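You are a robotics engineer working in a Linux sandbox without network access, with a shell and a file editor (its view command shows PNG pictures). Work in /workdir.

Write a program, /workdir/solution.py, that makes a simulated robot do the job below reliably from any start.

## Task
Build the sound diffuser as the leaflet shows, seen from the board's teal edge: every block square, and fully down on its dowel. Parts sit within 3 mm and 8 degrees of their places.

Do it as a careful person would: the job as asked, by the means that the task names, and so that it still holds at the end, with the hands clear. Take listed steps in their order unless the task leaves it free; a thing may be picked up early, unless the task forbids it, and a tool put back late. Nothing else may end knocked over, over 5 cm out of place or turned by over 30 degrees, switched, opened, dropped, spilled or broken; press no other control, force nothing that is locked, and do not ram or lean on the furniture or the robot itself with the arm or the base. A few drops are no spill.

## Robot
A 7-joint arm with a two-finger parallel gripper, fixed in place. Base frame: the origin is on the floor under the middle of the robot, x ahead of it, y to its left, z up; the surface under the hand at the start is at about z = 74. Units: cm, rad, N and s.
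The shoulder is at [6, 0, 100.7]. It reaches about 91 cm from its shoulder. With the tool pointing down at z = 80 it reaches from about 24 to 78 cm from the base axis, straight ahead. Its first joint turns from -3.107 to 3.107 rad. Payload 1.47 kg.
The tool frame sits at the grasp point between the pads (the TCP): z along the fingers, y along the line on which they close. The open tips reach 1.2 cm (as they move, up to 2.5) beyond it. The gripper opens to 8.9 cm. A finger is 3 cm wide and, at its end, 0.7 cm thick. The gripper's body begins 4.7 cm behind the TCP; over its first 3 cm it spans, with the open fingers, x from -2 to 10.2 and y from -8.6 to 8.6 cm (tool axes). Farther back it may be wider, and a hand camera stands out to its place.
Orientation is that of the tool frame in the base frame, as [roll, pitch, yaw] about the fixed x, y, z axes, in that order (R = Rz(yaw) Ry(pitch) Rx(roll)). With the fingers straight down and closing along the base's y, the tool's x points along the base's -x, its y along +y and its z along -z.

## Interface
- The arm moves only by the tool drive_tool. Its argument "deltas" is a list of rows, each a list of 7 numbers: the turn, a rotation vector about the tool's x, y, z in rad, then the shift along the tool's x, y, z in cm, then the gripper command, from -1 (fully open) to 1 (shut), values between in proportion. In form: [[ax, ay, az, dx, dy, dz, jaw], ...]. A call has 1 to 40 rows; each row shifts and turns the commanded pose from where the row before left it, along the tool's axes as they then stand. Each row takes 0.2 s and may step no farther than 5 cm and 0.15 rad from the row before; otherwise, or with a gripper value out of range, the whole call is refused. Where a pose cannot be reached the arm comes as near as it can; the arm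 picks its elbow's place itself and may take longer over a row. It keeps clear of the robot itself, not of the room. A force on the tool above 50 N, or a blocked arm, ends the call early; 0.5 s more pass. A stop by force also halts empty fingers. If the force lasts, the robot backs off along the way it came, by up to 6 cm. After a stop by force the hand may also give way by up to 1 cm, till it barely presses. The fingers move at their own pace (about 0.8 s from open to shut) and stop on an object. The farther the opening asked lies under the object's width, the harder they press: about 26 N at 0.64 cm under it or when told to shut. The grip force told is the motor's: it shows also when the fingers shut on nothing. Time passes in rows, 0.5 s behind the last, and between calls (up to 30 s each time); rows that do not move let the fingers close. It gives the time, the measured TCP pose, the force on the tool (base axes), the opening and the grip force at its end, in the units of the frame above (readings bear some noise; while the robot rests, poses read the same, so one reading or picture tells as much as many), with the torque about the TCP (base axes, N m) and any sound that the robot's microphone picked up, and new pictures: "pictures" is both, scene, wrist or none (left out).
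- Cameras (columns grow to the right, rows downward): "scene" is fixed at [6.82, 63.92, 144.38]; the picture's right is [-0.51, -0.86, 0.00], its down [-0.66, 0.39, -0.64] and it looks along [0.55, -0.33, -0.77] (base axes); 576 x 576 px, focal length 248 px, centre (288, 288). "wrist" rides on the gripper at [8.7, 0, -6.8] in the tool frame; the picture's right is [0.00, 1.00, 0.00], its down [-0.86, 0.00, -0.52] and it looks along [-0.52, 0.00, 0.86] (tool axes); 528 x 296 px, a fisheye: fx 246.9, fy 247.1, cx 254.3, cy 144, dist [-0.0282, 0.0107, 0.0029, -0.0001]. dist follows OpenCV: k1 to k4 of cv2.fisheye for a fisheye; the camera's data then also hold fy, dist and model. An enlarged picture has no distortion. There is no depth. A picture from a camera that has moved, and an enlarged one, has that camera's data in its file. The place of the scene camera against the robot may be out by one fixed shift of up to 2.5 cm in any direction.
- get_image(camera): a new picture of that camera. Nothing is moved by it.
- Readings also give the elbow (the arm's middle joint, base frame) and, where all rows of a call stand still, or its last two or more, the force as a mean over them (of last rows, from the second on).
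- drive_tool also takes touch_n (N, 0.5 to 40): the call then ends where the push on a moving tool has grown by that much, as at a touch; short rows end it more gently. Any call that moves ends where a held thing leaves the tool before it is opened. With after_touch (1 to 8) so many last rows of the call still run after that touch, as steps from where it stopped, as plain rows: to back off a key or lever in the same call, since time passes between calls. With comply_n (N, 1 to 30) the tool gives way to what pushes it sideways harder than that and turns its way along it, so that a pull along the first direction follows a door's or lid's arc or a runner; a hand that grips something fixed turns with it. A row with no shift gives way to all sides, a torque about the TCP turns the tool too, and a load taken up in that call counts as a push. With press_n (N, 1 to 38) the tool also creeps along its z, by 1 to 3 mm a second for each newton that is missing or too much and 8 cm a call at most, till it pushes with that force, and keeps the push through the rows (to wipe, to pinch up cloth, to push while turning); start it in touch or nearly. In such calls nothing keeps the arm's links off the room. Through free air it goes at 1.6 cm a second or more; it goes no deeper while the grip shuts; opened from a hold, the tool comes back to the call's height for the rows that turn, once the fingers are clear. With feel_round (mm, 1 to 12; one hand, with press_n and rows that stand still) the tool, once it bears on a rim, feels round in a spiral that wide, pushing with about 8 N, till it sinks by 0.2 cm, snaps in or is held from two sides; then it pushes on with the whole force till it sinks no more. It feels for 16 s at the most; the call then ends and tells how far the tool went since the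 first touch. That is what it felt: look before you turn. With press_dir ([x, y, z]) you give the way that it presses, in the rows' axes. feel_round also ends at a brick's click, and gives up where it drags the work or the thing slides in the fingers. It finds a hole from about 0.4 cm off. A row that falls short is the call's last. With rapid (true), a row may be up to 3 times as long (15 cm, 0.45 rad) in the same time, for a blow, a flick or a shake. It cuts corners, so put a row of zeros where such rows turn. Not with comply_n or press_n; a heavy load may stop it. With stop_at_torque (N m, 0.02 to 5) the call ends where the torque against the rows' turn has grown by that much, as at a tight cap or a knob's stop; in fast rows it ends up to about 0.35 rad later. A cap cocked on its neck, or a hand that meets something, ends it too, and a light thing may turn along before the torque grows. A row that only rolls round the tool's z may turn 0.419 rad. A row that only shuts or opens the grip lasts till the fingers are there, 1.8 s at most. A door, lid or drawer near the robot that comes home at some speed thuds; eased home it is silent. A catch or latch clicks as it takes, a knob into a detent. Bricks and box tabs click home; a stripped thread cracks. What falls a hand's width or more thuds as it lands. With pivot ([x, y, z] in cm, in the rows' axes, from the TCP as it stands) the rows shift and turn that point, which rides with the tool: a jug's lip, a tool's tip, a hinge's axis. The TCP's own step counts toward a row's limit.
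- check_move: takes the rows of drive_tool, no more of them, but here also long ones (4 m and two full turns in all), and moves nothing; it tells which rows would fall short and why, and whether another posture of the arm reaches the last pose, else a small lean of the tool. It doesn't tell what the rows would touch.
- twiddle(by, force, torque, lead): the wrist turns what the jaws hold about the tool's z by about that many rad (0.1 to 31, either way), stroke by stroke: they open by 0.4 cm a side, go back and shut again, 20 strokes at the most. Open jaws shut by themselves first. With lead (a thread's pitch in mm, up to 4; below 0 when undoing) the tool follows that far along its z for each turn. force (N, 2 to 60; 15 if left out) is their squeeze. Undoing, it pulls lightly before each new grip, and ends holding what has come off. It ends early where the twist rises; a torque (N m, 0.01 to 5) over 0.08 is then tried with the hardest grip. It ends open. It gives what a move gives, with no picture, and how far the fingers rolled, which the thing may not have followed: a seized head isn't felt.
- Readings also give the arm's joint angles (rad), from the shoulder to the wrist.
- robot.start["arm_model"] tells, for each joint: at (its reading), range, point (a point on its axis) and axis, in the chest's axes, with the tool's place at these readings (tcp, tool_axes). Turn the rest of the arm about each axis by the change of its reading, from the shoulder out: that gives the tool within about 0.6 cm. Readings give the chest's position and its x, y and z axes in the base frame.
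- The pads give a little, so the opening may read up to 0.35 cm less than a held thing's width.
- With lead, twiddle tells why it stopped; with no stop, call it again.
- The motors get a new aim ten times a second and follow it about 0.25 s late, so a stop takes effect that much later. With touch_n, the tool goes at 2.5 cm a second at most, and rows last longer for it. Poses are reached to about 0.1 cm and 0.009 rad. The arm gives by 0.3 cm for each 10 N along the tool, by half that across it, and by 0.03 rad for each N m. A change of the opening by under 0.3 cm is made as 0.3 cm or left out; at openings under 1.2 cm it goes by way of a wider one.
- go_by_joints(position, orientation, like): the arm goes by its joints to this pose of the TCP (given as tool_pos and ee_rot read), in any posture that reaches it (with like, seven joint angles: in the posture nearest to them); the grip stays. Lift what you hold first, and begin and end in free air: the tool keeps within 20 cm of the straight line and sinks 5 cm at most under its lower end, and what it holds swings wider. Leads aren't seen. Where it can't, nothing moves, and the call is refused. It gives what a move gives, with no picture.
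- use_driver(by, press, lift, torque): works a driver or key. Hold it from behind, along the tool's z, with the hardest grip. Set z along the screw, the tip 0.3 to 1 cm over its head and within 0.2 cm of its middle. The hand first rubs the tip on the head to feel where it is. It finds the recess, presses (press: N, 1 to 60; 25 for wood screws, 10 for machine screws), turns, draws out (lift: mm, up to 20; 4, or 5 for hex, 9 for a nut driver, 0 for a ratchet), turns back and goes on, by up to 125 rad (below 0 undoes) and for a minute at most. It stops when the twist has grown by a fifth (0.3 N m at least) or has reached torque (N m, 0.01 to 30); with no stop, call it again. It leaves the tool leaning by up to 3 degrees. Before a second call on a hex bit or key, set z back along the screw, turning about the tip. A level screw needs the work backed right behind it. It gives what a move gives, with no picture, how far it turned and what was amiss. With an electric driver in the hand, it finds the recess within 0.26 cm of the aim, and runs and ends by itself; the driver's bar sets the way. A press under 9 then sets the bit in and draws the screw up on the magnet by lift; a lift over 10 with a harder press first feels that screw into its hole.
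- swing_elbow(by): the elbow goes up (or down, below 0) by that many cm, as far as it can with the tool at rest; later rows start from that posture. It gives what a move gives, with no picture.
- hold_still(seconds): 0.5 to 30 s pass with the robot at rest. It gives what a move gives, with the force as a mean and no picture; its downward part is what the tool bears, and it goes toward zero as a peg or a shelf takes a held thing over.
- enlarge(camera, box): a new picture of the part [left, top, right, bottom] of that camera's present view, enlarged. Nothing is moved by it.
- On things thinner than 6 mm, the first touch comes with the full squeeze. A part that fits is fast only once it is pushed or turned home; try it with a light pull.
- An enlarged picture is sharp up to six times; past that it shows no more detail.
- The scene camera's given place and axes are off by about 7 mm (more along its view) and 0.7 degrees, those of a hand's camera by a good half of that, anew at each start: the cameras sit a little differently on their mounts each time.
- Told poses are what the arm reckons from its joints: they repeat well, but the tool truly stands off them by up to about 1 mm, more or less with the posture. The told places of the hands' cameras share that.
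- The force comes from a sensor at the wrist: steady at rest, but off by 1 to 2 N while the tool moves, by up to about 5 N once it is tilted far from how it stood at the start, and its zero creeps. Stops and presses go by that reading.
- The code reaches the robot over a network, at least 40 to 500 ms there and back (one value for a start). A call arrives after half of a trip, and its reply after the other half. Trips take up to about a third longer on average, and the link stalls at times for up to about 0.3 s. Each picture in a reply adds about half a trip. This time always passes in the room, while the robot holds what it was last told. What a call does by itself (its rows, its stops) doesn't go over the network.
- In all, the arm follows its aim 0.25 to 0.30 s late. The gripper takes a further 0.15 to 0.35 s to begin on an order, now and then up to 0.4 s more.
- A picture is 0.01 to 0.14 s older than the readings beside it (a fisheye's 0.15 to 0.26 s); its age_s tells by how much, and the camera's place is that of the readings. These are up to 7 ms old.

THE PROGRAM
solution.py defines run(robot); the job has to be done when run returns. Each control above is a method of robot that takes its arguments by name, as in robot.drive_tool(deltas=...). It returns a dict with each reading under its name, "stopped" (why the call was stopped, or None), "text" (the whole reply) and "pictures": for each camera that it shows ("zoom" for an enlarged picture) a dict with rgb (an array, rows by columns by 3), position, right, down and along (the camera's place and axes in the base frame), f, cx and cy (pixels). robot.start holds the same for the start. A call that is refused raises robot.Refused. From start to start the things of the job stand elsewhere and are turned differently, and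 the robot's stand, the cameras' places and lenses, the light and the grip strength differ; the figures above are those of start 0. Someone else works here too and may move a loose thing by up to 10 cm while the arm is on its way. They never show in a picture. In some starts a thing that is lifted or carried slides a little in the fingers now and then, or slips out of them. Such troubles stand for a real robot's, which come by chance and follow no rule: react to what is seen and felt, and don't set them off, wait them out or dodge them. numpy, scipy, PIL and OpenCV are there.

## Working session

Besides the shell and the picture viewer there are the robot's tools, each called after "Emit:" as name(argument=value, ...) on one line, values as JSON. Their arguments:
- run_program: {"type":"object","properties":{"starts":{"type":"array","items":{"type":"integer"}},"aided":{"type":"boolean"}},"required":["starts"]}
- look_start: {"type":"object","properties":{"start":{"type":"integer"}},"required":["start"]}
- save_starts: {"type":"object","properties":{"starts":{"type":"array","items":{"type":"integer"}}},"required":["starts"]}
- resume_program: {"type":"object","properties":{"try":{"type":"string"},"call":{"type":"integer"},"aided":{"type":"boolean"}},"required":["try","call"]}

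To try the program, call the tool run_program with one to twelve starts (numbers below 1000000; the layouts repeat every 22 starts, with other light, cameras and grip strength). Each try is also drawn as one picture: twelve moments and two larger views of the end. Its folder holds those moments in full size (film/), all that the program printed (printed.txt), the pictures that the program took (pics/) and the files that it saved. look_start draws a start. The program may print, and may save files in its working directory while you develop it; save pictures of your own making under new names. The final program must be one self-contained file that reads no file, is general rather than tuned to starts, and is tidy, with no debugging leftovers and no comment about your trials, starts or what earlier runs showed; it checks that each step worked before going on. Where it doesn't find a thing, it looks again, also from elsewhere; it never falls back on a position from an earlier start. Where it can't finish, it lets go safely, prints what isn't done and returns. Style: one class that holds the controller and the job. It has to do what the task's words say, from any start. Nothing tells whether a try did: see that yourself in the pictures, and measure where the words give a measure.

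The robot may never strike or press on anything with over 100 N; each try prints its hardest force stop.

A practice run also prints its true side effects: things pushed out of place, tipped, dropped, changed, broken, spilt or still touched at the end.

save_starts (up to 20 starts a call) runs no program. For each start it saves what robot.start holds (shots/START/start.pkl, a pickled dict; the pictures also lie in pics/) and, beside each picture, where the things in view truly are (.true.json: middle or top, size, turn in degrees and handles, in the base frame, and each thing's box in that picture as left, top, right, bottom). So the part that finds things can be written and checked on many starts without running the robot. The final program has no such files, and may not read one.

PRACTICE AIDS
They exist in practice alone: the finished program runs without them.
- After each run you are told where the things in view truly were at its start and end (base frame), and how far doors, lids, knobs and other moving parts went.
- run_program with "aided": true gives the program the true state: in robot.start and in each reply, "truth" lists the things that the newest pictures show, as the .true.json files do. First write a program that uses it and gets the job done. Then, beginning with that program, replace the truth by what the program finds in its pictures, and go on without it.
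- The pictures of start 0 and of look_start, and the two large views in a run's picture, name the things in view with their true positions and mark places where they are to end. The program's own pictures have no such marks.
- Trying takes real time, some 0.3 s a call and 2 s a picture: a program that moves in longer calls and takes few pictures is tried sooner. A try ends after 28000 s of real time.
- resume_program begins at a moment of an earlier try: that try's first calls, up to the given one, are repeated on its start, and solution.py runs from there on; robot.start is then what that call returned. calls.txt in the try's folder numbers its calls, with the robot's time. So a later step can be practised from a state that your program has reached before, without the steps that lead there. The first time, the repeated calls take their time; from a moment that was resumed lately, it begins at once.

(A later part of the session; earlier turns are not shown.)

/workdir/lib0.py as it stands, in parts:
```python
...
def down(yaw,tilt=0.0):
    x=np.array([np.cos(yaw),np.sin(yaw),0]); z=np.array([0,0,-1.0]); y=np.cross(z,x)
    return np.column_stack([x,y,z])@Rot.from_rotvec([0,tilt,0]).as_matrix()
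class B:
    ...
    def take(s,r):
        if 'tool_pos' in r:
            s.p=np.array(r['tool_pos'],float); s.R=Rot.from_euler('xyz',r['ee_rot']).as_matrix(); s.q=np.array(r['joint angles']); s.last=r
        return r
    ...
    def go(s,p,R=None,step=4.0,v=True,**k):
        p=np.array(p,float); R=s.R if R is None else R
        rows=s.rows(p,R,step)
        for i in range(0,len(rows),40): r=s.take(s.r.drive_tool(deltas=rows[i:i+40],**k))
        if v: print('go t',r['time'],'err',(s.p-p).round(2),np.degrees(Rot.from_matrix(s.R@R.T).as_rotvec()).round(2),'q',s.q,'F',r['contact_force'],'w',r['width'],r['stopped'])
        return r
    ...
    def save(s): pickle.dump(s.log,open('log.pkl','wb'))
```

View /workdir/tmp/a.png

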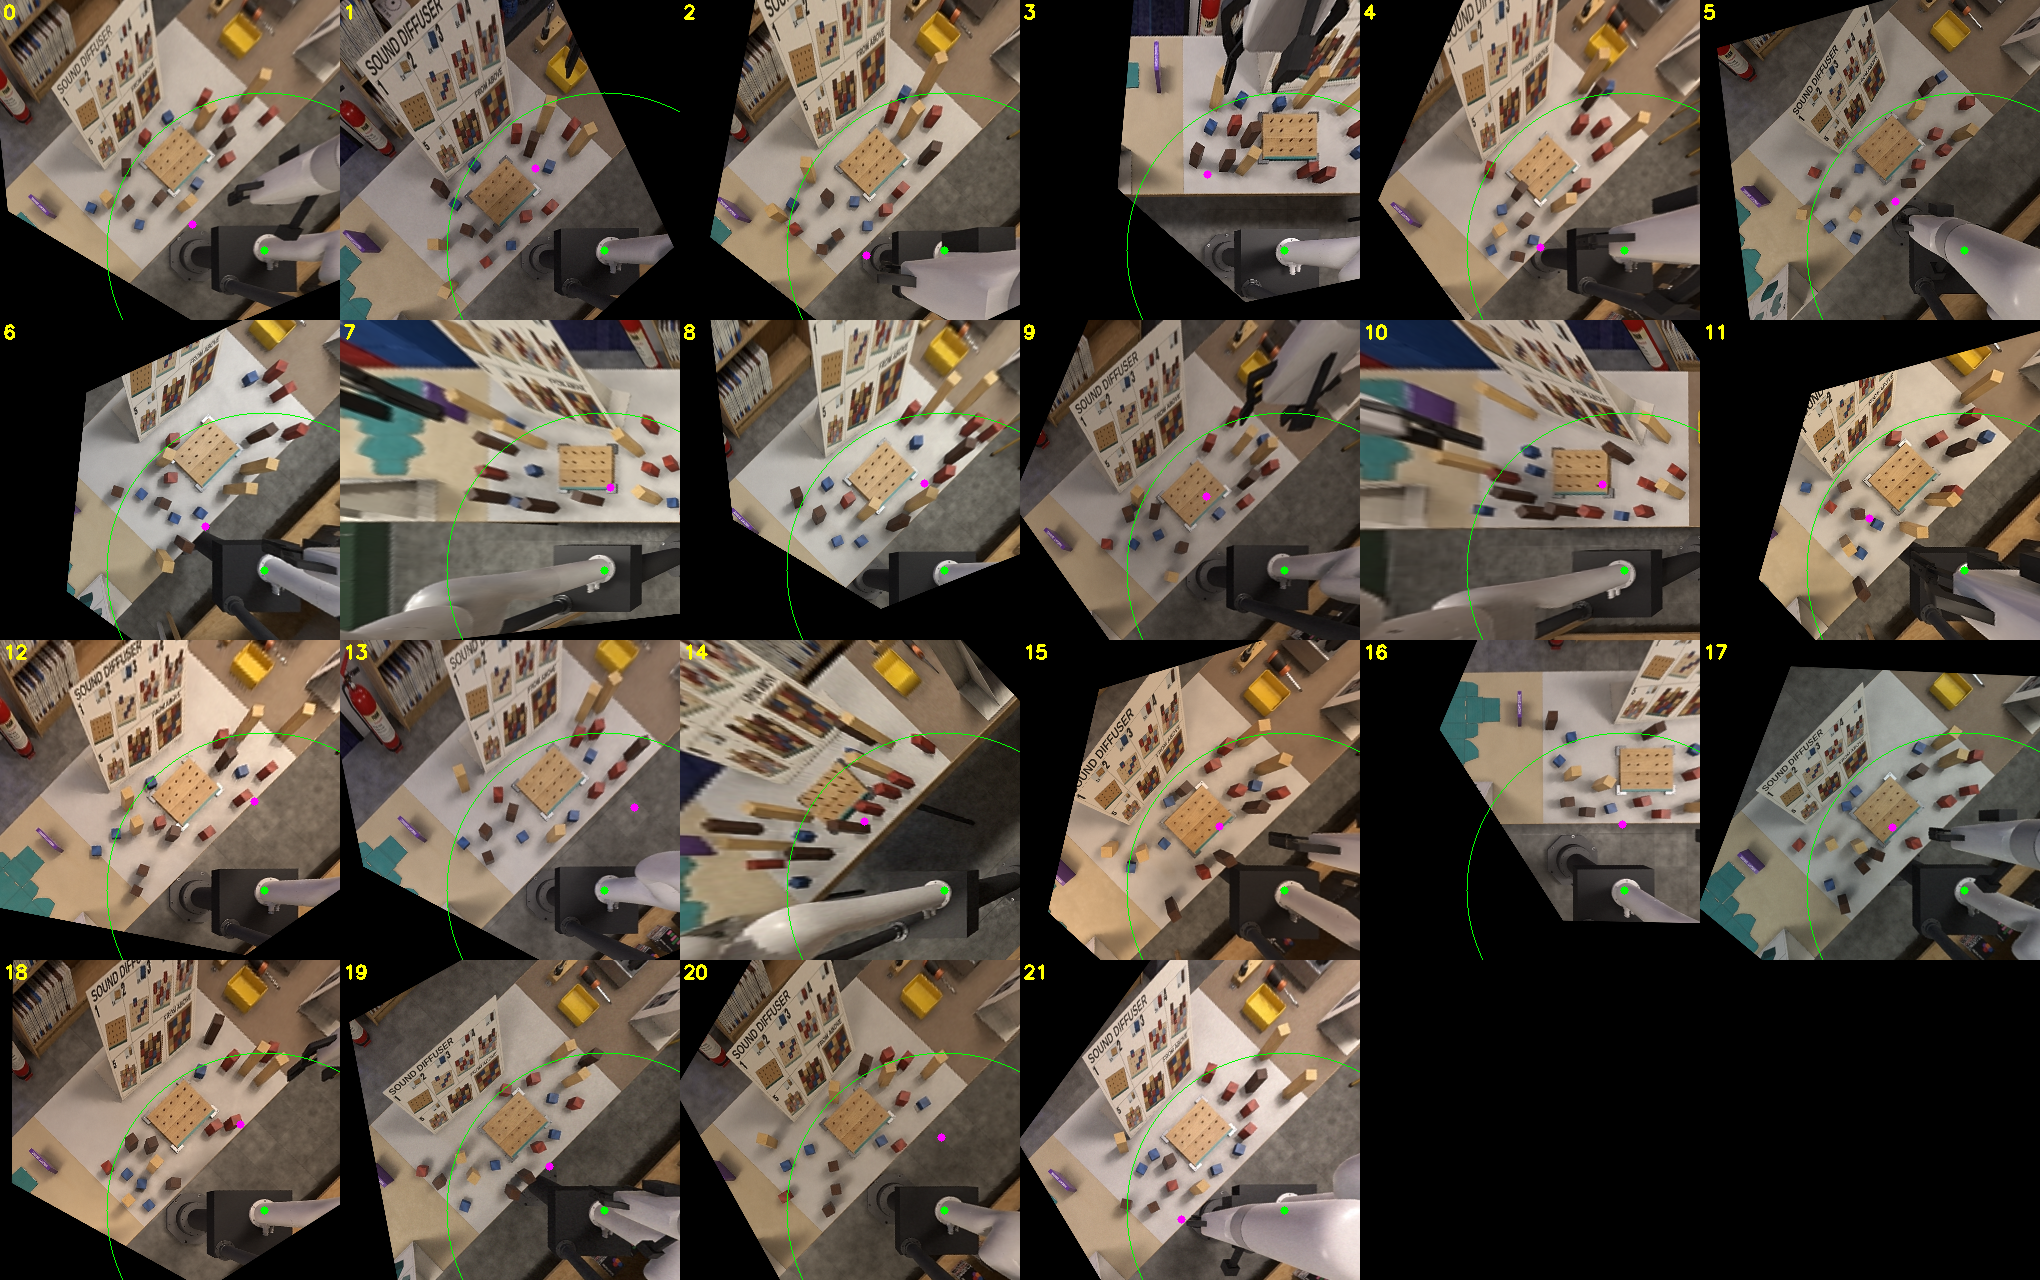

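```bash
cd /workdir; R=runs/004_start1; ls $R/pics | grep png | tr '\n' ' '; cat > lm.py <<'E'
import sys,cv2,numpy as np,pickle
# usage: lm.py run cols size idx...
L=pickle.load(open(sys.argv[1]+'/log.pkl','rb')); cols,size=int(sys.argv[2]),int(sys.argv[3])
idx=[int(i) for i in sys.argv[4:]] or range(len(L))
ims=[]
for i in idx:
    a=L[i]['rgb'][...,::-1].copy(); a=cv2.resize(a,(size,size),interpolation=cv2.INTER_AREA if size<a.shape[0] else cv2.INTER_CUBIC); cv2.putText(a,f"{i} {L[i].get('tag','')}",(3,14),0,0.45,(0,255,255),1); ims.append(a)
while len(ims)%cols: ims.append(np.zeros_like(ims[0]))
cv2.imwrite('tmp/l.png',np.vstack([np.hstack(ims[i:i+cols]) for i in range(0,len(ims),cols)]))
E
python3 lm.py $R 4 440 4 5 6 7 3 11 15 19
```

```text
000_scene.png 000_wrist.png 004_zoom.png 008_zoom.png 009_zoom.png 010_zoom.png 014_zoom.png 017_zoom.png 018_zoom.png 019_zoom.png 023_zoom.png 026_zoom.png 027_zoom.png 028_zoom.png 032_zoom.png 035_zoom.png 036_zoom.png 037_zoom.png 040_zoom.png 042_zoom.png 044_zoom.png 047_zoom.png 049_zoom.png 051_zoom.png 
```

View /workdir/tmp/l.png

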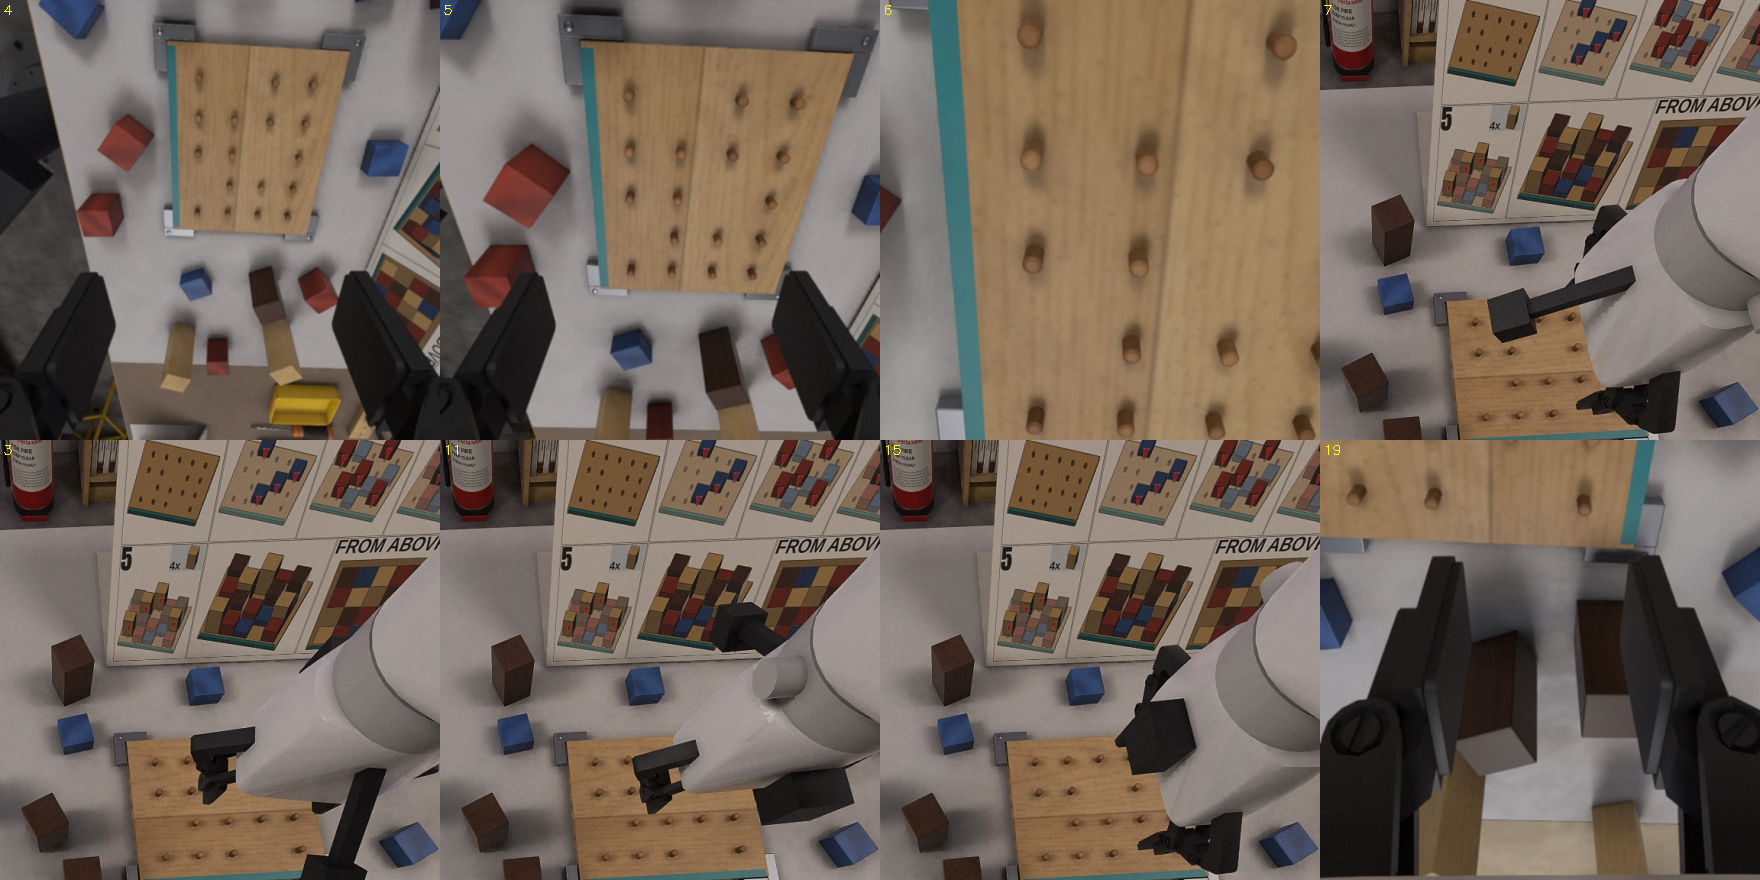

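```bash
cd /workdir; cat > g1.py <<'E'
import pickle,numpy as np,cv2
from scipy.spatial.transform import Rotation as Rot
from scipy.optimize import least_squares
from scipy.ndimage import map_coordinates, gaussian_filter1d
L=pickle.load(open('runs/004_start1/log.pkl','rb'))
V=[v for v in L[:16] if v['cam']=='wrist']
def proj(v,P,c):
    R=np.column_stack([v['right'],v['down'],v['along']]); p=v['position']+R@c[:3]; R=R@Rot.from_rotvec(c[3:6]).as_matrix()
    q=(P-p)@R
    return np.stack([v['f']*q[...,0]/q[...,2]+v['cx']-.5,v['f']*q[...,1]/q[...,2]+v['cy']-.5],-1)
def W(b,P):
    c,s=np.cos(b[3]),np.sin(b[3]); return P@np.array([[c,s,0],[-s,c,0],[0,0,1]])+b[:3]
def rect(v,c,b,z,k=30,E=15):
    t=(np.arange(2*E*k)+.5)/k-E
    X,Y=np.meshgrid(t,-t); uv=proj(v,W(b,np.stack([X,Y,0*X+z],-1)),c).astype('f')
    return cv2.remap(v['rgb'],uv[...,0],uv[...,1],cv2.INTER_CUBIC)
if __name__=='__main__':
    b=np.array([27,47,75.2,np.radians(48-90)]); c=np.zeros(6)
    ims=[rect(V[i],c,b,0,15,16) for i in (0,3,6,9)]
    cv2.imwrite('tmp/a.png',np.hstack(ims)[...,::-1])
E
python3 g1.py
```

```text
(no output)
```

View /workdir/tmp/a.png

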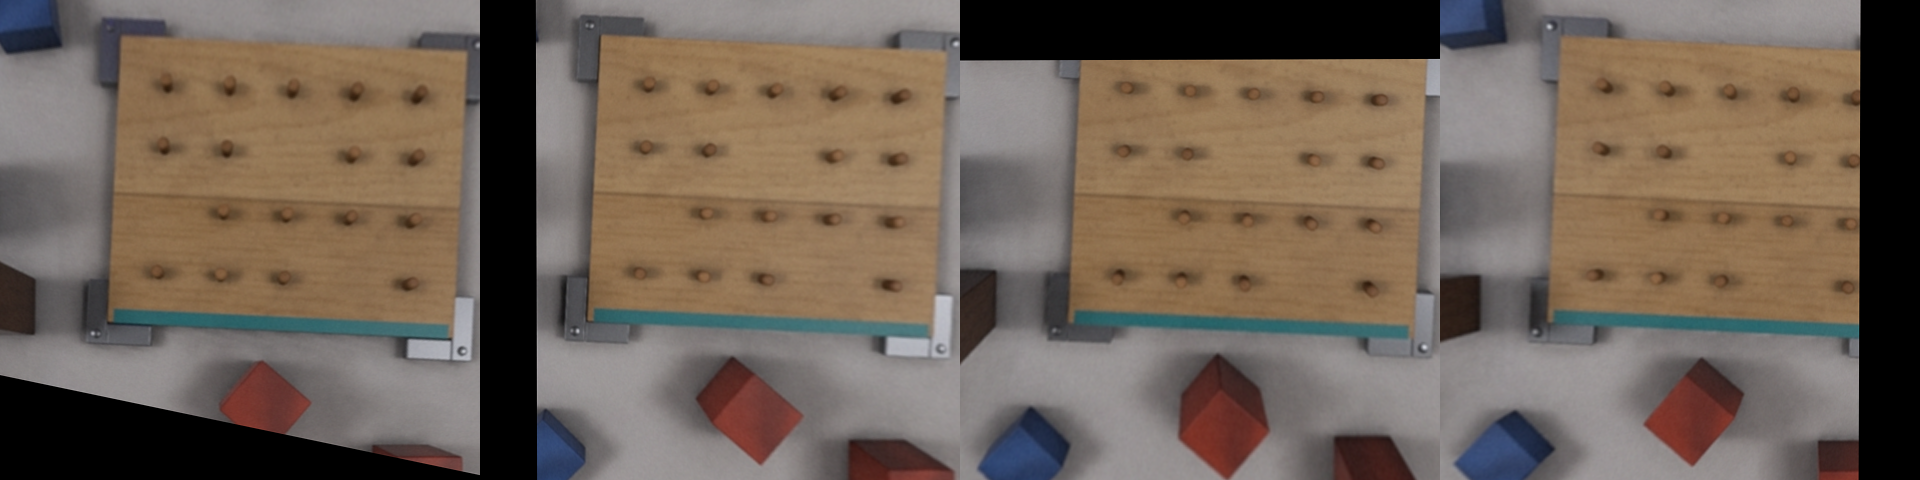

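```bash
cd /workdir; cat > g2.py <<'E'
from g1 import *
def segs(g):
    w,d,t=g[0]/2,g[1]/2,g[2]
    return [([-w,-d+1,0],[-w,d,0]),([w,-d+1,0],[w,d,0]),([-w,d,0],[w,d,0]),([-w+.5,-d+t,0],[w-.5,-d+t,0]),([-w+.5,-d,0],[w-.5,-d,0])]
s=np.linspace(.03,.97,60)[:,None]
def pts(g):
    S=np.array(segs(g),float); P=S[:,None,0]*(1-s)+S[:,None,1]*s; T=(S[:,1]-S[:,0])[:,None]+0*P
    return P.reshape(-1,3),T.reshape(-1,3)/20
x=np.r_[np.zeros(6),27+3.2*np.cos(-.73)-3.6*np.sin(-.73),47+3.2*np.sin(-.73)+3.6*np.cos(-.73),75.2,np.radians(48-90-2.5),23,19,.9]
for r in (14,8,5,3,3):
    obs=[]
    for v in V:
        P,T=pts(x[10:]); a=proj(v,W(x[6:10],P),x[:6]); t=proj(v,W(x[6:10],P+T*.1),x[:6])-a; t/=np.linalg.norm(t,axis=1)[:,None]; n=t@[[0,1],[-1,0]]
        o=np.arange(-r-2,r+2.1,.5); uv=a[:,None]+n[:,None]*o[:,None]
        im=np.log(v['rgb'].astype('f')+10); im=cv2.GaussianBlur(im,(0,0),.8)
        pr=np.stack([map_coordinates(im[...,k],[uv[...,1],uv[...,0]],order=1,cval=np.nan) for k in range(3)],-1)
        ch=pr[...,0]-pr[...,2]; sg=np.repeat([-1,1,1,1,-1],60)[:,None]
        gch=np.abs(np.gradient(ch,axis=1)); gch[180:240]=np.abs(np.gradient(v['rgb'][0,0,0]*0+np.exp(pr[180:240,:,0])-np.exp(pr[180:240,:,1]),axis=1))/100
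        gch=np.abs(np.gradient(np.exp(pr[...,0])-np.exp(pr[...,2]),axis=1))
        ok=np.isfinite(gch).all(1); gch=np.nan_to_num(gch); gch[:,:3]=0; gch[:,-3:]=0
        k=gch.argmax(1).clip(1,len(o)-2); i=np.arange(len(k)); A,B,C=gch[i,k-1],gch[i,k],gch[i,k+1]
        off=o[k]+.5*.5*(A-C)/(A-2*B+C-1e-9); ok&=B>1.5
        obs.append((a+n*off[:,None],n,ok))
    def res(x,split=False):
        P,T=pts(x[10:]); out=[(((proj(v,W(x[6:10],P),x[:6])-m)*n).sum(1),ok) for v,(m,n,ok) in zip(V,obs)]
        if split: return out
        return np.concatenate([a[ok] for a,ok in out]+[x[:3]/.4,x[3:6]/.007])
    x=least_squares(res,x,loss='soft_l1',f_scale=.5).x
    print(x.round(3),np.median(np.abs(res(x))))
for (a,ok) in res(x,True): print([ round(float(np.median(a[k*60:k*60+60][ok[k*60:k*60+60]])),2) if ok[k*60:k*60+60].sum()>5 else None for k in range(5)])
np.save('tmp/x.npy',x)
best=[]
for z in np.arange(.8,2.2,.1):
    ims=np.array([rect(v,x[:6],x[6:10],z,20,13) for v in V]).astype('f'); m=(ims.sum(-1)>0)[...,None]
    g=ims/np.maximum(1,np.array([cv2.blur(i,(41,41)) for i in ims])); mu=(g*m).sum(0)/np.maximum(1,m.sum(0)); var=(((g-mu)*m)**2).sum((0,3))
    Y,X=np.mgrid[:520,:520]; X=(X+.5)/20-13; Y=13-(Y+.5)/20
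    d=np.hypot((X+2.1)%4.2-2.1,(Y%4.2)-2.1); sel=(d<.4)&(abs(X)<9)&(abs(Y)<8)
    print(round(z,1),var[sel].mean().round(4),end='; ')
out=[]
for z in (0,1.5):
    ims=np.array([rect(v,x[:6],x[6:10],z,36,13) for v in V]).astype('f'); m=(ims.sum(-1)>0)[...,None]
    mu=((ims*m).sum(0)/np.maximum(1,m.sum(0))); mu=np.ascontiguousarray((mu*1.3).clip(0,255).astype('u1'))
    for i in range(5):
        for j in range(4):
            cv2.circle(mu,(int(((i-2)*4.2+13)*36*16-8),int((13-(j-1.5)*4.2)*36*16-8)),int(.65*36*16),(0,255,0),1,cv2.LINE_AA,4)
    out.append(mu)
cv2.imwrite('tmp/a.png',np.hstack(out)[...,::-1])
E
python3 g2.py
```

```text
[-1.1000e-02  7.6700e-01 -1.3840e+00 -0.0000e+00 -6.0000e-03  1.6000e-02
  3.2024e+01  4.7701e+01  7.6653e+01 -7.9700e-01  2.3160e+01  1.8356e+01
  6.9000e-02] 0.2991831082109475
[-1.5000e-01  1.7860e+00 -3.1290e+00 -1.0000e-03  2.0000e-03  4.0000e-03
  3.2046e+01  4.7797e+01  7.8637e+01 -7.8400e-01  2.3195e+01  1.8326e+01
  1.0000e-03] 0.22655473597086379
[-1.5500e-01  1.8320e+00 -3.2030e+00 -1.0000e-03  2.0000e-03  4.0000e-03
  3.2046e+01  4.7800e+01  7.8725e+01 -7.8300e-01  2.3195e+01  1.8325e+01
 -0.0000e+00] 0.2206928672987925
[-1.5700e-01  1.8050e+00 -3.1570e+00 -1.0000e-03  2.0000e-03  3.0000e-03
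  3.2045e+01  4.7802e+01  7.8673e+01 -7.8300e-01  2.3194e+01  1.8324e+01
 -0.0000e+00] 0.22271890918670945
[-1.5800e-01  1.8050e+00 -3.1570e+00 -1.0000e-03  2.0000e-03  3.0000e-03
  3.2045e+01  4.7802e+01  7.8673e+01 -7.8300e-01  2.3194e+01  1.8324e+01
 -0.0000e+00] 0.22269695506103598
[-0.25, -0.18, 0.02, 0.31, 0.31]
[-0.15, -0.35, 0.16, 0.19, 0.19]
[None, None, 0.44, 0.19, 0.19]
[0.45, 0.09, 0.07, 0.39, 0.39]
[0.97, 0.01, -0.12, -0.02, -0.02]
[None, None, None, -0.34, -0.34]
[-0.22, -0.06, None, -0.07, -0.07]
[0.34, 0.45, None, -0.04, -0.04]
[None, None, None, 0.08, 0.08]
[-0.06, None, 0.08, 0.28, 0.28]
[-0.4, None, -0.29, -0.25, -0.25]
[-1.03, None, None, -0.46, -0.46]
0.8 1.4673; 0.9 1.5694; 1.0 1.625; 1.1 1.6421; 1.2 1.6265; 1.3 1.5916; 1.4 1.4747; 1.5 1.2681; 1.6 0.9748; 1.7 0.9129; 1.8 0.8759; 1.9 0.8336; 2.0 0.8019; 2.1 0.7884; 
```

View /workdir/tmp/a.png

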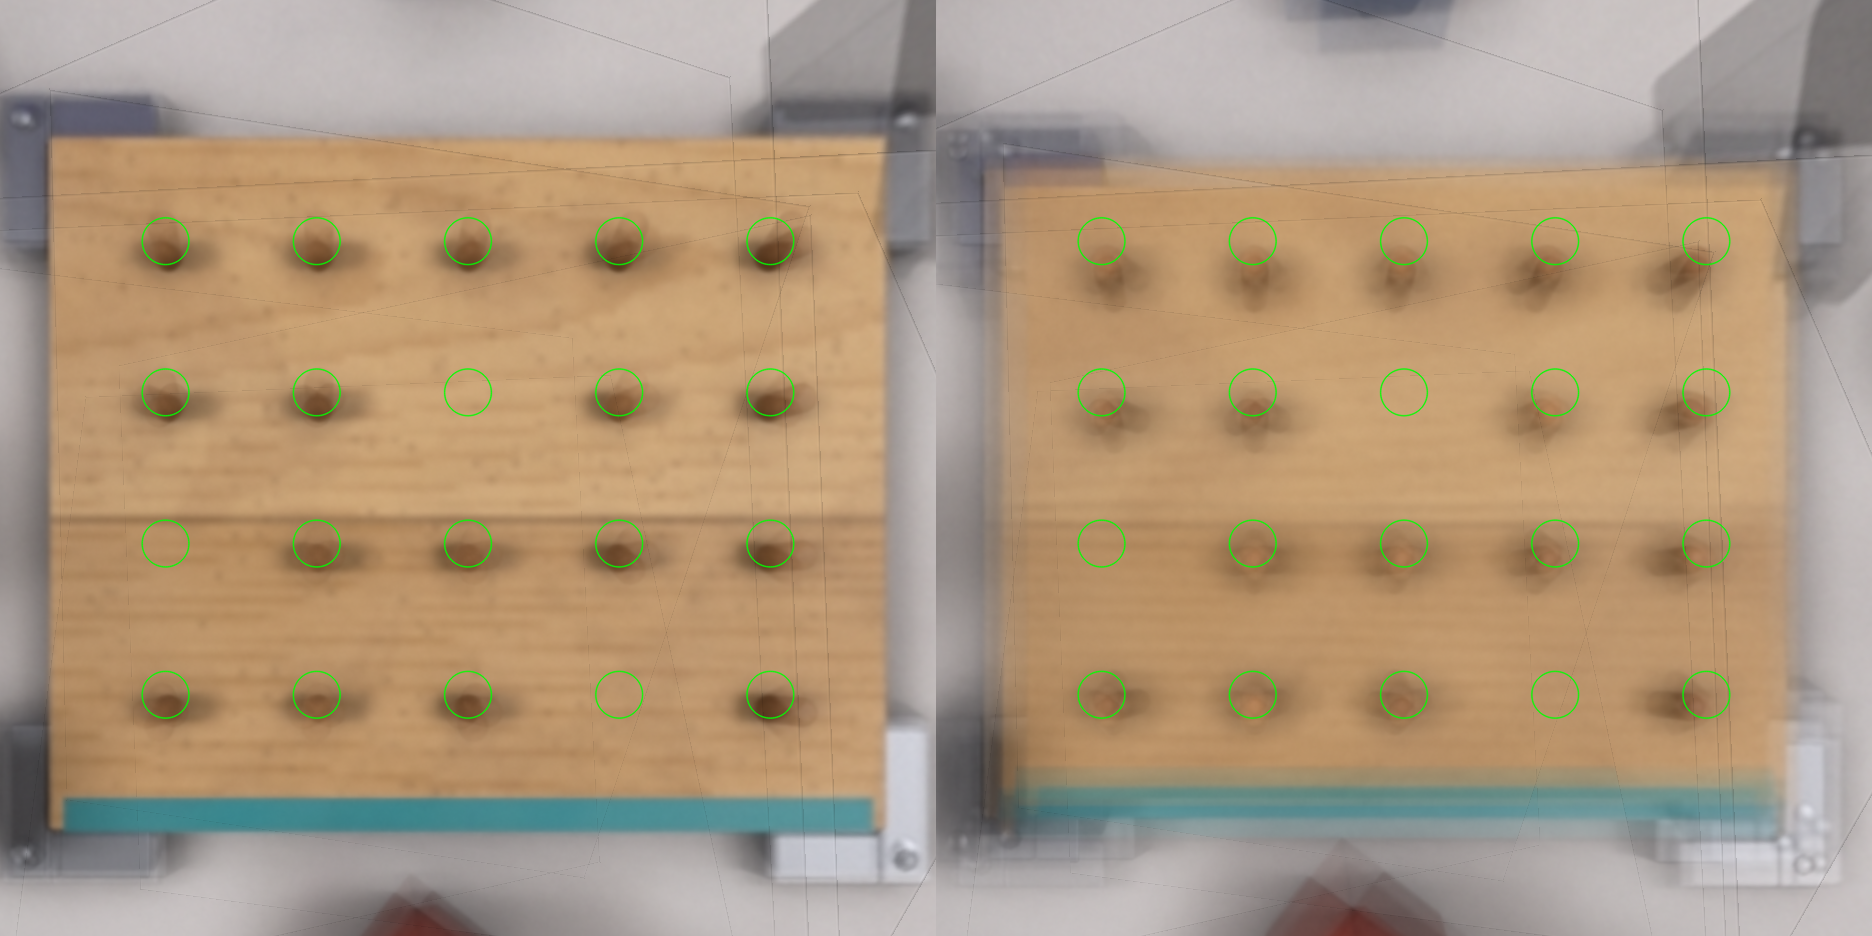

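```bash
cd /workdir; python3 - <<'E'
s=open('g2.py').read()
s=s.replace("        ok=np.isfinite(gch)","        gch[240:]=np.abs(np.gradient(np.exp(pr[240:,:,1])-np.exp(pr[240:,:,0]),axis=1))*(np.exp(pr[240:,:,1])>np.exp(pr[240:,:,0]))*(np.exp(pr[240:,:,2])>np.exp(pr[240:,:,0])); gch[240:]=np.maximum(0,-np.sign(n[240:]@[1,0]*0+1)[:,None]*0+np.gradient(np.exp(pr[240:,:,1])-np.exp(pr[240:,:,0]),axis=1)*SG)\n        ok=np.isfinite(gch)")
s=s.replace("x=np.r_[np.zeros(6),","SG=-1\nx=np.r_[np.zeros(6),").replace("for r in (14,8,5,3,3):","x[6:]=[32.05-.3,47.8-.3,75.2,-.783,23.2,19.2,.9]\nfor r in (8,5,3,3):")
s=s.replace("[x[:3]/.4,x[3:6]/.007]","[x[:3]/.4,x[3:6]/.007,[(x[8]-75.2)/.001]]").replace("for z in (0,1.5)","for z in (1.2,1.5)").replace("print(x.round(3)","np.set_printoptions(suppress=True,linewidth=200);print(x.round(4)")
s=s.replace("m=(ims.sum(-1)>0)[...,None]\n    g=","m=np.array([cv2.erode((i.min(-1)>25).astype('u1'),np.ones((45,45))) for i in ims])[...,None]\n    g=")
s=s.replace("(j-1.5)*4.2)*36","(j-1.5)*4.2-.2)*36").replace("(Y%4.2)","((Y-.2)%4.2)")
open('g2.py','w').write(s)
E
python3 g2.py; sed -i 's/SG=-1/SG=1/' g2.py; python3 g2.py | head -4
```

```text
[-0.1712  0.0128 -0.197  -0.0009  0.0029  0.0025 31.715  47.473  75.2    -0.7813 23.203  19.269   0.945 ] 0.2235529888330076
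[-0.1768  0.0143 -0.1908 -0.0008  0.0032  0.002  31.7138 47.4775 75.2    -0.7808 23.1976 19.2671  0.9444] 0.23938327826915504
[-0.1785  0.0136 -0.1864 -0.0008  0.0033  0.0017 31.713  47.4788 75.2    -0.7806 23.1941 19.264   0.944 ] 0.24257294131593518
[-0.1783  0.0135 -0.1865 -0.0008  0.0033  0.0018 31.713  47.4788 75.2    -0.7806 23.1941 19.2641  0.944 ] 0.24218407251587115
[-0.16, -0.07, 0.02, 0.23, 0.28]
[-0.21, -0.43, 0.26, 0.29, 0.32]
[None, None, 0.67, 0.49, 0.64]
[0.49, 0.11, 0.08, 0.34, 0.45]
[1.03, 0.04, -0.13, -0.13, -0.07]
[None, None, None, -0.58, -0.51]
[0.0, 0.09, None, -0.23, -0.15]
[-0.01, 0.07, None, 0.06, 0.08]
[None, None, None, 0.37, 0.22]
[-0.0, None, -0.02, 0.11, 0.21]
[-0.38, None, -0.29, -0.34, -0.22]
[-1.01, None, None, -0.62, -0.59]
0.8 0.0335; 0.9 0.0265; 1.0 0.0315; 1.1 0.0243; 1.2 0.0267; 1.3 0.0321; 1.4 0.0339; 1.5 0.051; 1.6 0.0635; 1.7 0.0513; 1.8 0.0671; 1.9 0.0724; 2.0 0.0754; 2.1 0.0887; [ 0.0649  0.0034 -0.1511 -0.0013 -0.011   0.0252 32.0078 47.6189 75.2    -0.8082 23.1748 18.4492  0.15  ] 0.27462818838120595
[-0.1735  0.0358 -0.1904 -0.0003  0.003   0.0022 32.0442 47.8072 75.2    -0.781  23.2017 18.3355  0.0101] 0.2332180384902437
[-0.1906  0.0105 -0.2111 -0.001   0.004   0.0007 32.0469 47.8193 75.2    -0.7795 23.2124 18.3386  0.0032] 0.25043994706863454
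[-0.1908  0.0099 -0.2088 -0.001   0.004   0.0007 32.0465 47.8192 75.2    -0.7795 23.21   18.3372  0.0033] 0.25179921661776605
```

```bash
cd /workdir; sed -i 's/SG=1/SG=-1/' g2.py; python3 - <<'E'
s=open('g2.py').read()
s=s[:s.index("best=[]")]+'''
cs=[]
for v,(m,n,ok) in zip(V,obs):
    P,T=pts(x[10:])
    cs.append(least_squares(lambda c:np.r_[((proj(v,W(x[6:10],P),c)-m)*n).sum(1)[ok],(c-x[:6])/np.array([.05]*3+[.001]*3)],x[:6],loss='soft_l1',f_scale=.5).x)
    print((cs[-1]-x[:6]).round(4))
out=[];k=60
for z in (0,.9,1.1,1.2,1.3):
    ims=np.array([rect(v,c,x[6:10],z,k,12) for v,c in zip(V,cs)]).astype('f'); m=np.array([cv2.erode((i.min(-1)>30).astype('u1'),np.ones((45,45))) for i in ims])[...,None]
    m=m*np.array([v['f']**2/np.linalg.norm(v['position']-x[6:9])**2 for v in V])[:,None,None,None]
    mu=((ims*m).sum(0)/np.maximum(1,m.sum(0)))
    row=[]
    for cells in ([(0,0),(0,2),(0,3)],[(4,0),(4,1),(4,2),(4,3)],[(0,0),(1,0),(2,0),(4,0)],[(i,3) for i in range(5)]):
        t=np.mean([mu[int(round((12-(j-1.5)*4.2-.2-1)*k)):,int(round(((i-2)*4.2+12-1)*k)):][:2*k,:2*k] for i,j in cells],0)
        t=cv2.resize(((t-[70,30,0])*2).clip(0,255).astype('u1'),None,fx=2,fy=2,interpolation=cv2.INTER_CUBIC)
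        cv2.circle(t,(120*16-8,120*16-8),int(.5*120*16),(0,255,0),1,cv2.LINE_AA,4); row.append(t)
    out.append(np.vstack(row))
cv2.imwrite('tmp/a.png',np.hstack(out)[...,::-1])
'''
open('g3.py','w').write(s)
E
python3 g3.py | tail -12
```

```text
[ 0.0073 -0.008  -0.0268  0.0001  0.0001  0.    ]
[ 0.0168 -0.023   0.0049 -0.      0.      0.0002]
[-0.0007 -0.0129  0.0109  0.0003  0.     -0.0002]
[-0.0263  0.0381  0.0049  0.0002 -0.0001 -0.0001]
[0.0018 0.0776 0.0396 0.0016 0.0002 0.0002]
[ 0.013   0.0029 -0.0039  0.      0.0002 -0.0002]
[ 0.0034 -0.0066 -0.0225  0.0003  0.0001  0.    ]
[-0.0005  0.0072 -0.0021 -0.      0.0001  0.0001]
[ 0.0125  0.0088  0.0089 -0.0001  0.0001 -0.    ]
[ 0.0088  0.0061 -0.0288  0.0001  0.0001 -0.    ]
[-0.0182  0.0264  0.0103 -0.0001 -0.0001 -0.0001]
[-0.0166  0.0319 -0.0002 -0.0002 -0.0004 -0.0001]
```

View /workdir/tmp/a.png

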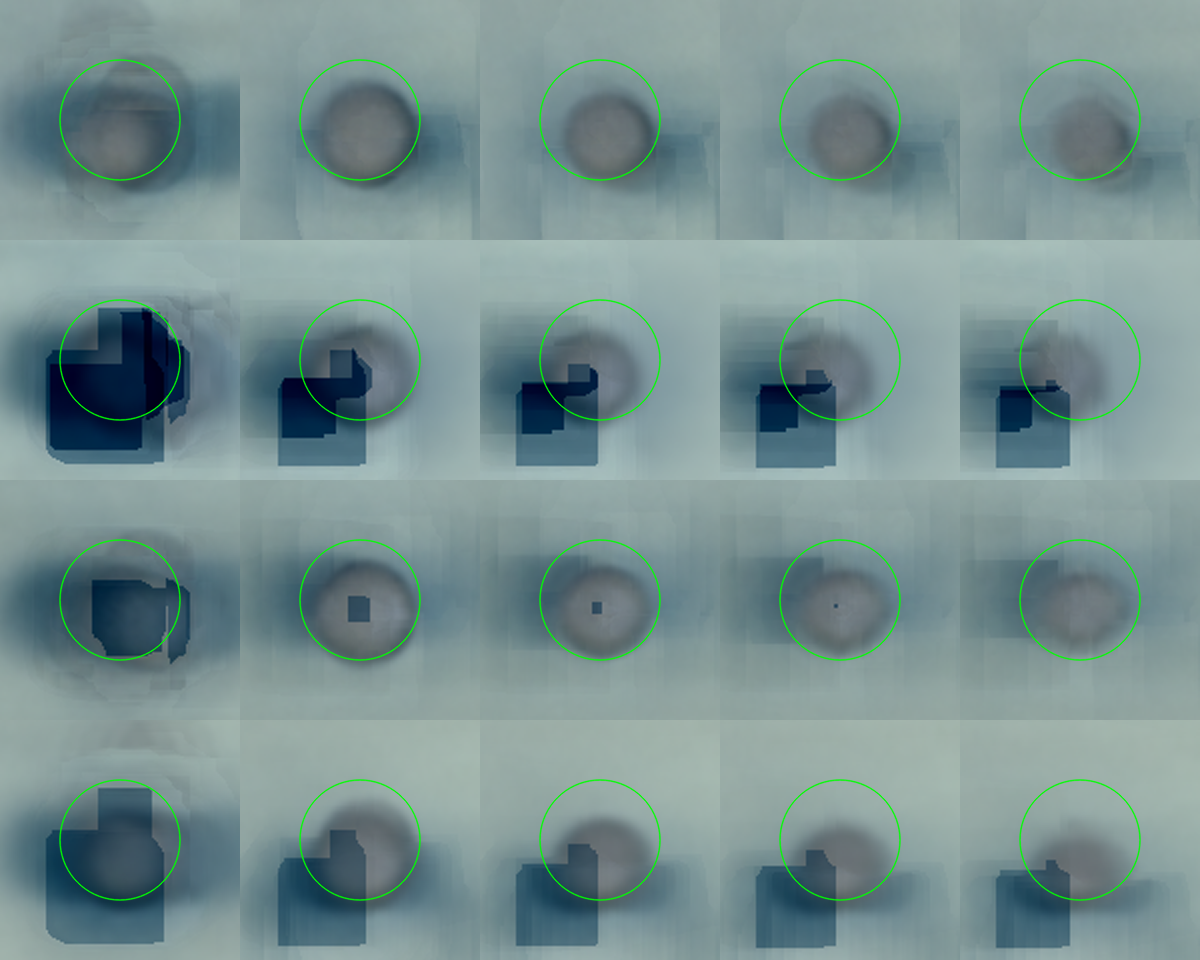

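```bash
cd /workdir; cat > p2.py <<'E'
def run(robot):
    b=B(robot)
    b.go([30,45,92],down(np.radians(135)))
    p0,R0=b.p.copy(),b.R.copy()
    def step(row,n=1,**k):
        r=b.take(robot.drive_tool(deltas=[row+[-1]]*n,**k))
        print(row,n,(R0.T@(b.p-p0)).round(2),Rot.from_matrix(R0.T@b.R).as_rotvec().round(4),b.q,r['time'])
    for i in range(2): step([0,0,0,0,0,0])
    for i in range(12): step([0,0,0,.03,0,0])
    for i in range(8): step([0,0,0,-.03,0,0])
    for i in range(10): step([0,.002,0,0,0,0])
    for i in range(8): step([0,-.002,0,0,0,0])
    for i in range(8): step([0,0,.002,0,0,0])
    for i in range(10): step([0,0,0,0,0,.5],2)
    for i in range(4): step([0,0,0,0,0,-.5],2,touch_n=5)
    for p,R in (([6+72*.6,72*.8,78],down(.927)),([6+76*.6,76*.8,78],down(.927)),([6+82*.6,82*.8,78],down(.927,.5))):
        rv=Rot.from_matrix(b.R.T@R).as_rotvec()
        r=robot.check_move(deltas=[[*map(float,rv),*map(float,b.R.T@(np.array(p)-b.p)),-1]]); print(r)
E
cat lib0.py p2.py > solution.py
```

```text
(no output)
```

Emit:
run_program(starts=[1])

```text
start 1: the program ran to its end; ended at 65 s after 66 calls; force stops 0; side effects: none; picture: runs/005_start1/film.png
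truly, at the start (base frame, cm): medium diffuser block middle [12.2, 54.5, 77.8], turned 47.0 degrees; short diffuser block middle [43.7, 59.6, 75.3], turned -42.0 degrees; tall diffuser block middle [-8.6, 69.4, 79.1], turned 154.0 degrees; low diffuser block middle [56.3, 41.6, 76.5], turned 90.0 degrees; medium diffuser block middle [31.9, 73.3, 77.8], turned -23.0 degrees; low diffuser block middle [58.2, 18.2, 76.5], turned -130.0 degrees; tall diffuser block middle [60.8, 30.4, 79.1], turned 171.0 degrees; medium diffuser block middle [50.3, 35.6, 77.8], turned -110.0 degrees; short diffuser block middle [43.1, 27.2, 75.3], turned 71.0 degrees; medium diffuser block middle [14.6, 62.1, 77.8], turned 70.0 degrees; low diffuser block middle [20.8, 37.9, 76.5], turned -83.0 degrees; short diffuser block middle [26.7, 68.0, 75.3], turned -125.0 degrees; tall diffuser block middle [50.6, 16.0, 79.1], turned 25.0 degrees; tall diffuser block middle [8.7, 73.5, 79.1], turned -180.0 degrees; low diffuser block middle [1.7, 54.7, 76.5], turned -144.0 degrees; short diffuser block middle [8.6, 44.0, 75.3], turned 3.0 degrees
truly, at the end (base frame, cm): medium diffuser block middle [12.2, 54.5, 77.8], turned 47.0 degrees; short diffuser block middle [43.7, 59.6, 75.3], turned -42.0 degrees; tall diffuser block middle [-8.6, 69.4, 79.1], turned 154.0 degrees; medium diffuser block middle [31.9, 73.3, 77.8], turned -23.0 degrees; low diffuser block middle [58.2, 18.2, 76.5], turned -130.0 degrees; medium diffuser block middle [50.3, 35.6, 77.8], turned -110.0 degrees; short diffuser block middle [43.1, 27.2, 75.3], turned 71.0 degrees; medium diffuser block middle [14.6, 62.1, 77.8], turned 70.0 degrees; low diffuser block middle [20.8, 37.9, 76.5], turned -83.0 degrees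; short diffuser block middle [26.7, 68.0, 75.3], turned -125.0 degrees; tall diffuser block middle [50.6, 16.0, 79.1], turned 25.0 degrees; tall diffuser block middle [8.7, 73.5, 79.1], turned -180.0 degrees; low diffuser block middle [1.7, 54.7, 76.5], turned -144.0 degrees; short diffuser block middle [8.6, 44.0, 75.3], turned 3.0 degrees; low diffuser block middle [24.7, 27.6, 76.5], turned -132.0 degrees; diffuser board middle [31.8, 47.4, 75.3], turned -45.0 degrees
5 -0.04   0.995 -1.236] 46.9
[0, 0, 0.002, 0, 0, 0] 1 [ 0.1   0.01 -0.03] [-0.     0.009  0.016] [ 0.883  0.18   0.211  1.967 -0.04   0.995 -1.227] 47.9
[0, 0, 0, 0, 0, 0.5] 2 [0.12 0.05 0.93] [-0.     0.009  0.016] [ 0.883  0.192  0.211  1.979 -0.044  0.97  -1.225] 49.0
[0, 0, 0, 0, 0, 0.5] 2 [0.06 0.03 1.97] [-0.     0.009  0.016] [ 0.881  0.206  0.211  1.995 -0.049  0.942 -1.223] 50.3
[0, 0, 0, 0, 0, 0.5] 2 [0.08 0.04 2.98] [-0.     0.009  0.016] [ 0.881  0.22   0.211  2.005 -0.052  0.918 -1.22 ] 51.4
[0, 0, 0, 0, 0, 0.5] 2 [0.07 0.07 3.93] [-0.     0.009  0.016] [ 0.881  0.234  0.211  2.016 -0.058  0.892 -1.216] 52.5
[0, 0, 0, 0, 0, 0.5] 2 [0.1  0.04 4.95] [-0.     0.009  0.016] [ 0.881  0.25   0.211  2.028 -0.063  0.867 -1.213] 53.7
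[0, 0, 0, 0, 0, 0.5] 2 [0.1  0.04 5.94] [0.0022 0.009  0.016 ] [ 0.881  0.267  0.211  2.037 -0.068  0.843 -1.21 ] 54.9
[0, 0, 0, 0, 0, 0.5] 2 [0.11 0.07 6.95] [0.0022 0.009  0.016 ] [ 0.881  0.284  0.211  2.046 -0.075  0.819 -1.204] 56.0
[0, 0, 0, 0, 0, 0.5] 2 [0.12 0.02 7.95] [0.0022 0.007  0.016 ] [ 0.883  0.302  0.209  2.054 -0.082  0.792 -1.201] 57.2
[0, 0, 0, 0, 0, 0.5] 2 [ 0.16 -0.01  8.98] [0.0022 0.007  0.016 ] [ 0.883  0.321  0.208  2.061 -0.089  0.766 -1.196] 58.3
[0, 0, 0, 0, 0, 0.5] 2 [ 0.14 -0.03  9.96] [0.0022 0.007  0.016 ] [ 0.885  0.339  0.206  2.068 -0.096  0.742 -1.19 ] 59.5
[0, 0, 0, 0, 0, -0.5] 2 [ 0.13 -0.03  8.94] [0.0022 0.009  0.016 ] [ 0.88   0.319  0.211  2.063 -0.089  0.766 -1.196] 60.6
[0, 0, 0, 0, 0, -0.5] 2 [0.12 0.04 7.9 ] [-0.     0.009  0.016] [ 0.876  0.302  0.215  2.054 -0.084  0.792 -1.199] 61.7
[0, 0, 0, 0, 0, -0.5] 2 [0.13 0.03 6.91] [-0.     0.009  0.016] [ 0.874  0.284  0.22   2.046 -0.079  0.817 -1.203] 62.9
[0, 0, 0, 0, 0, -0.5] 2 [0.12 0.03 5.91] [-0.     0.009  0.016] [ 0.871  0.267  0.223  2.037 -0.073  0.843 -1.206] 64.0
{'stopped': None, 'text': 'every row is in reach', 'every row is in reach': '', 'pictures': {}}
{'stopped': None, 'text': 'would fall short: row 1 (row 1: the arm is stretched; short by 3.9 cm and 0.192 rad; no clear posture reaches the last pose from here; it does with the tool turned by [0.419, -0.314, 0.0] rad about the base axes)', 'would fall short': 'row 1 (row 1: the arm is stretched; short by 3.9 cm and 0.192 rad; no clear posture reaches the last pose from here; it does with the tool turned by [0.419, -0.314, 0.0] rad about the base axes)', 'pictures': {}}
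{'stopped': None, 'text': 'every row is in reach', 'every row is in reach': '', 'pictures': {}}
```

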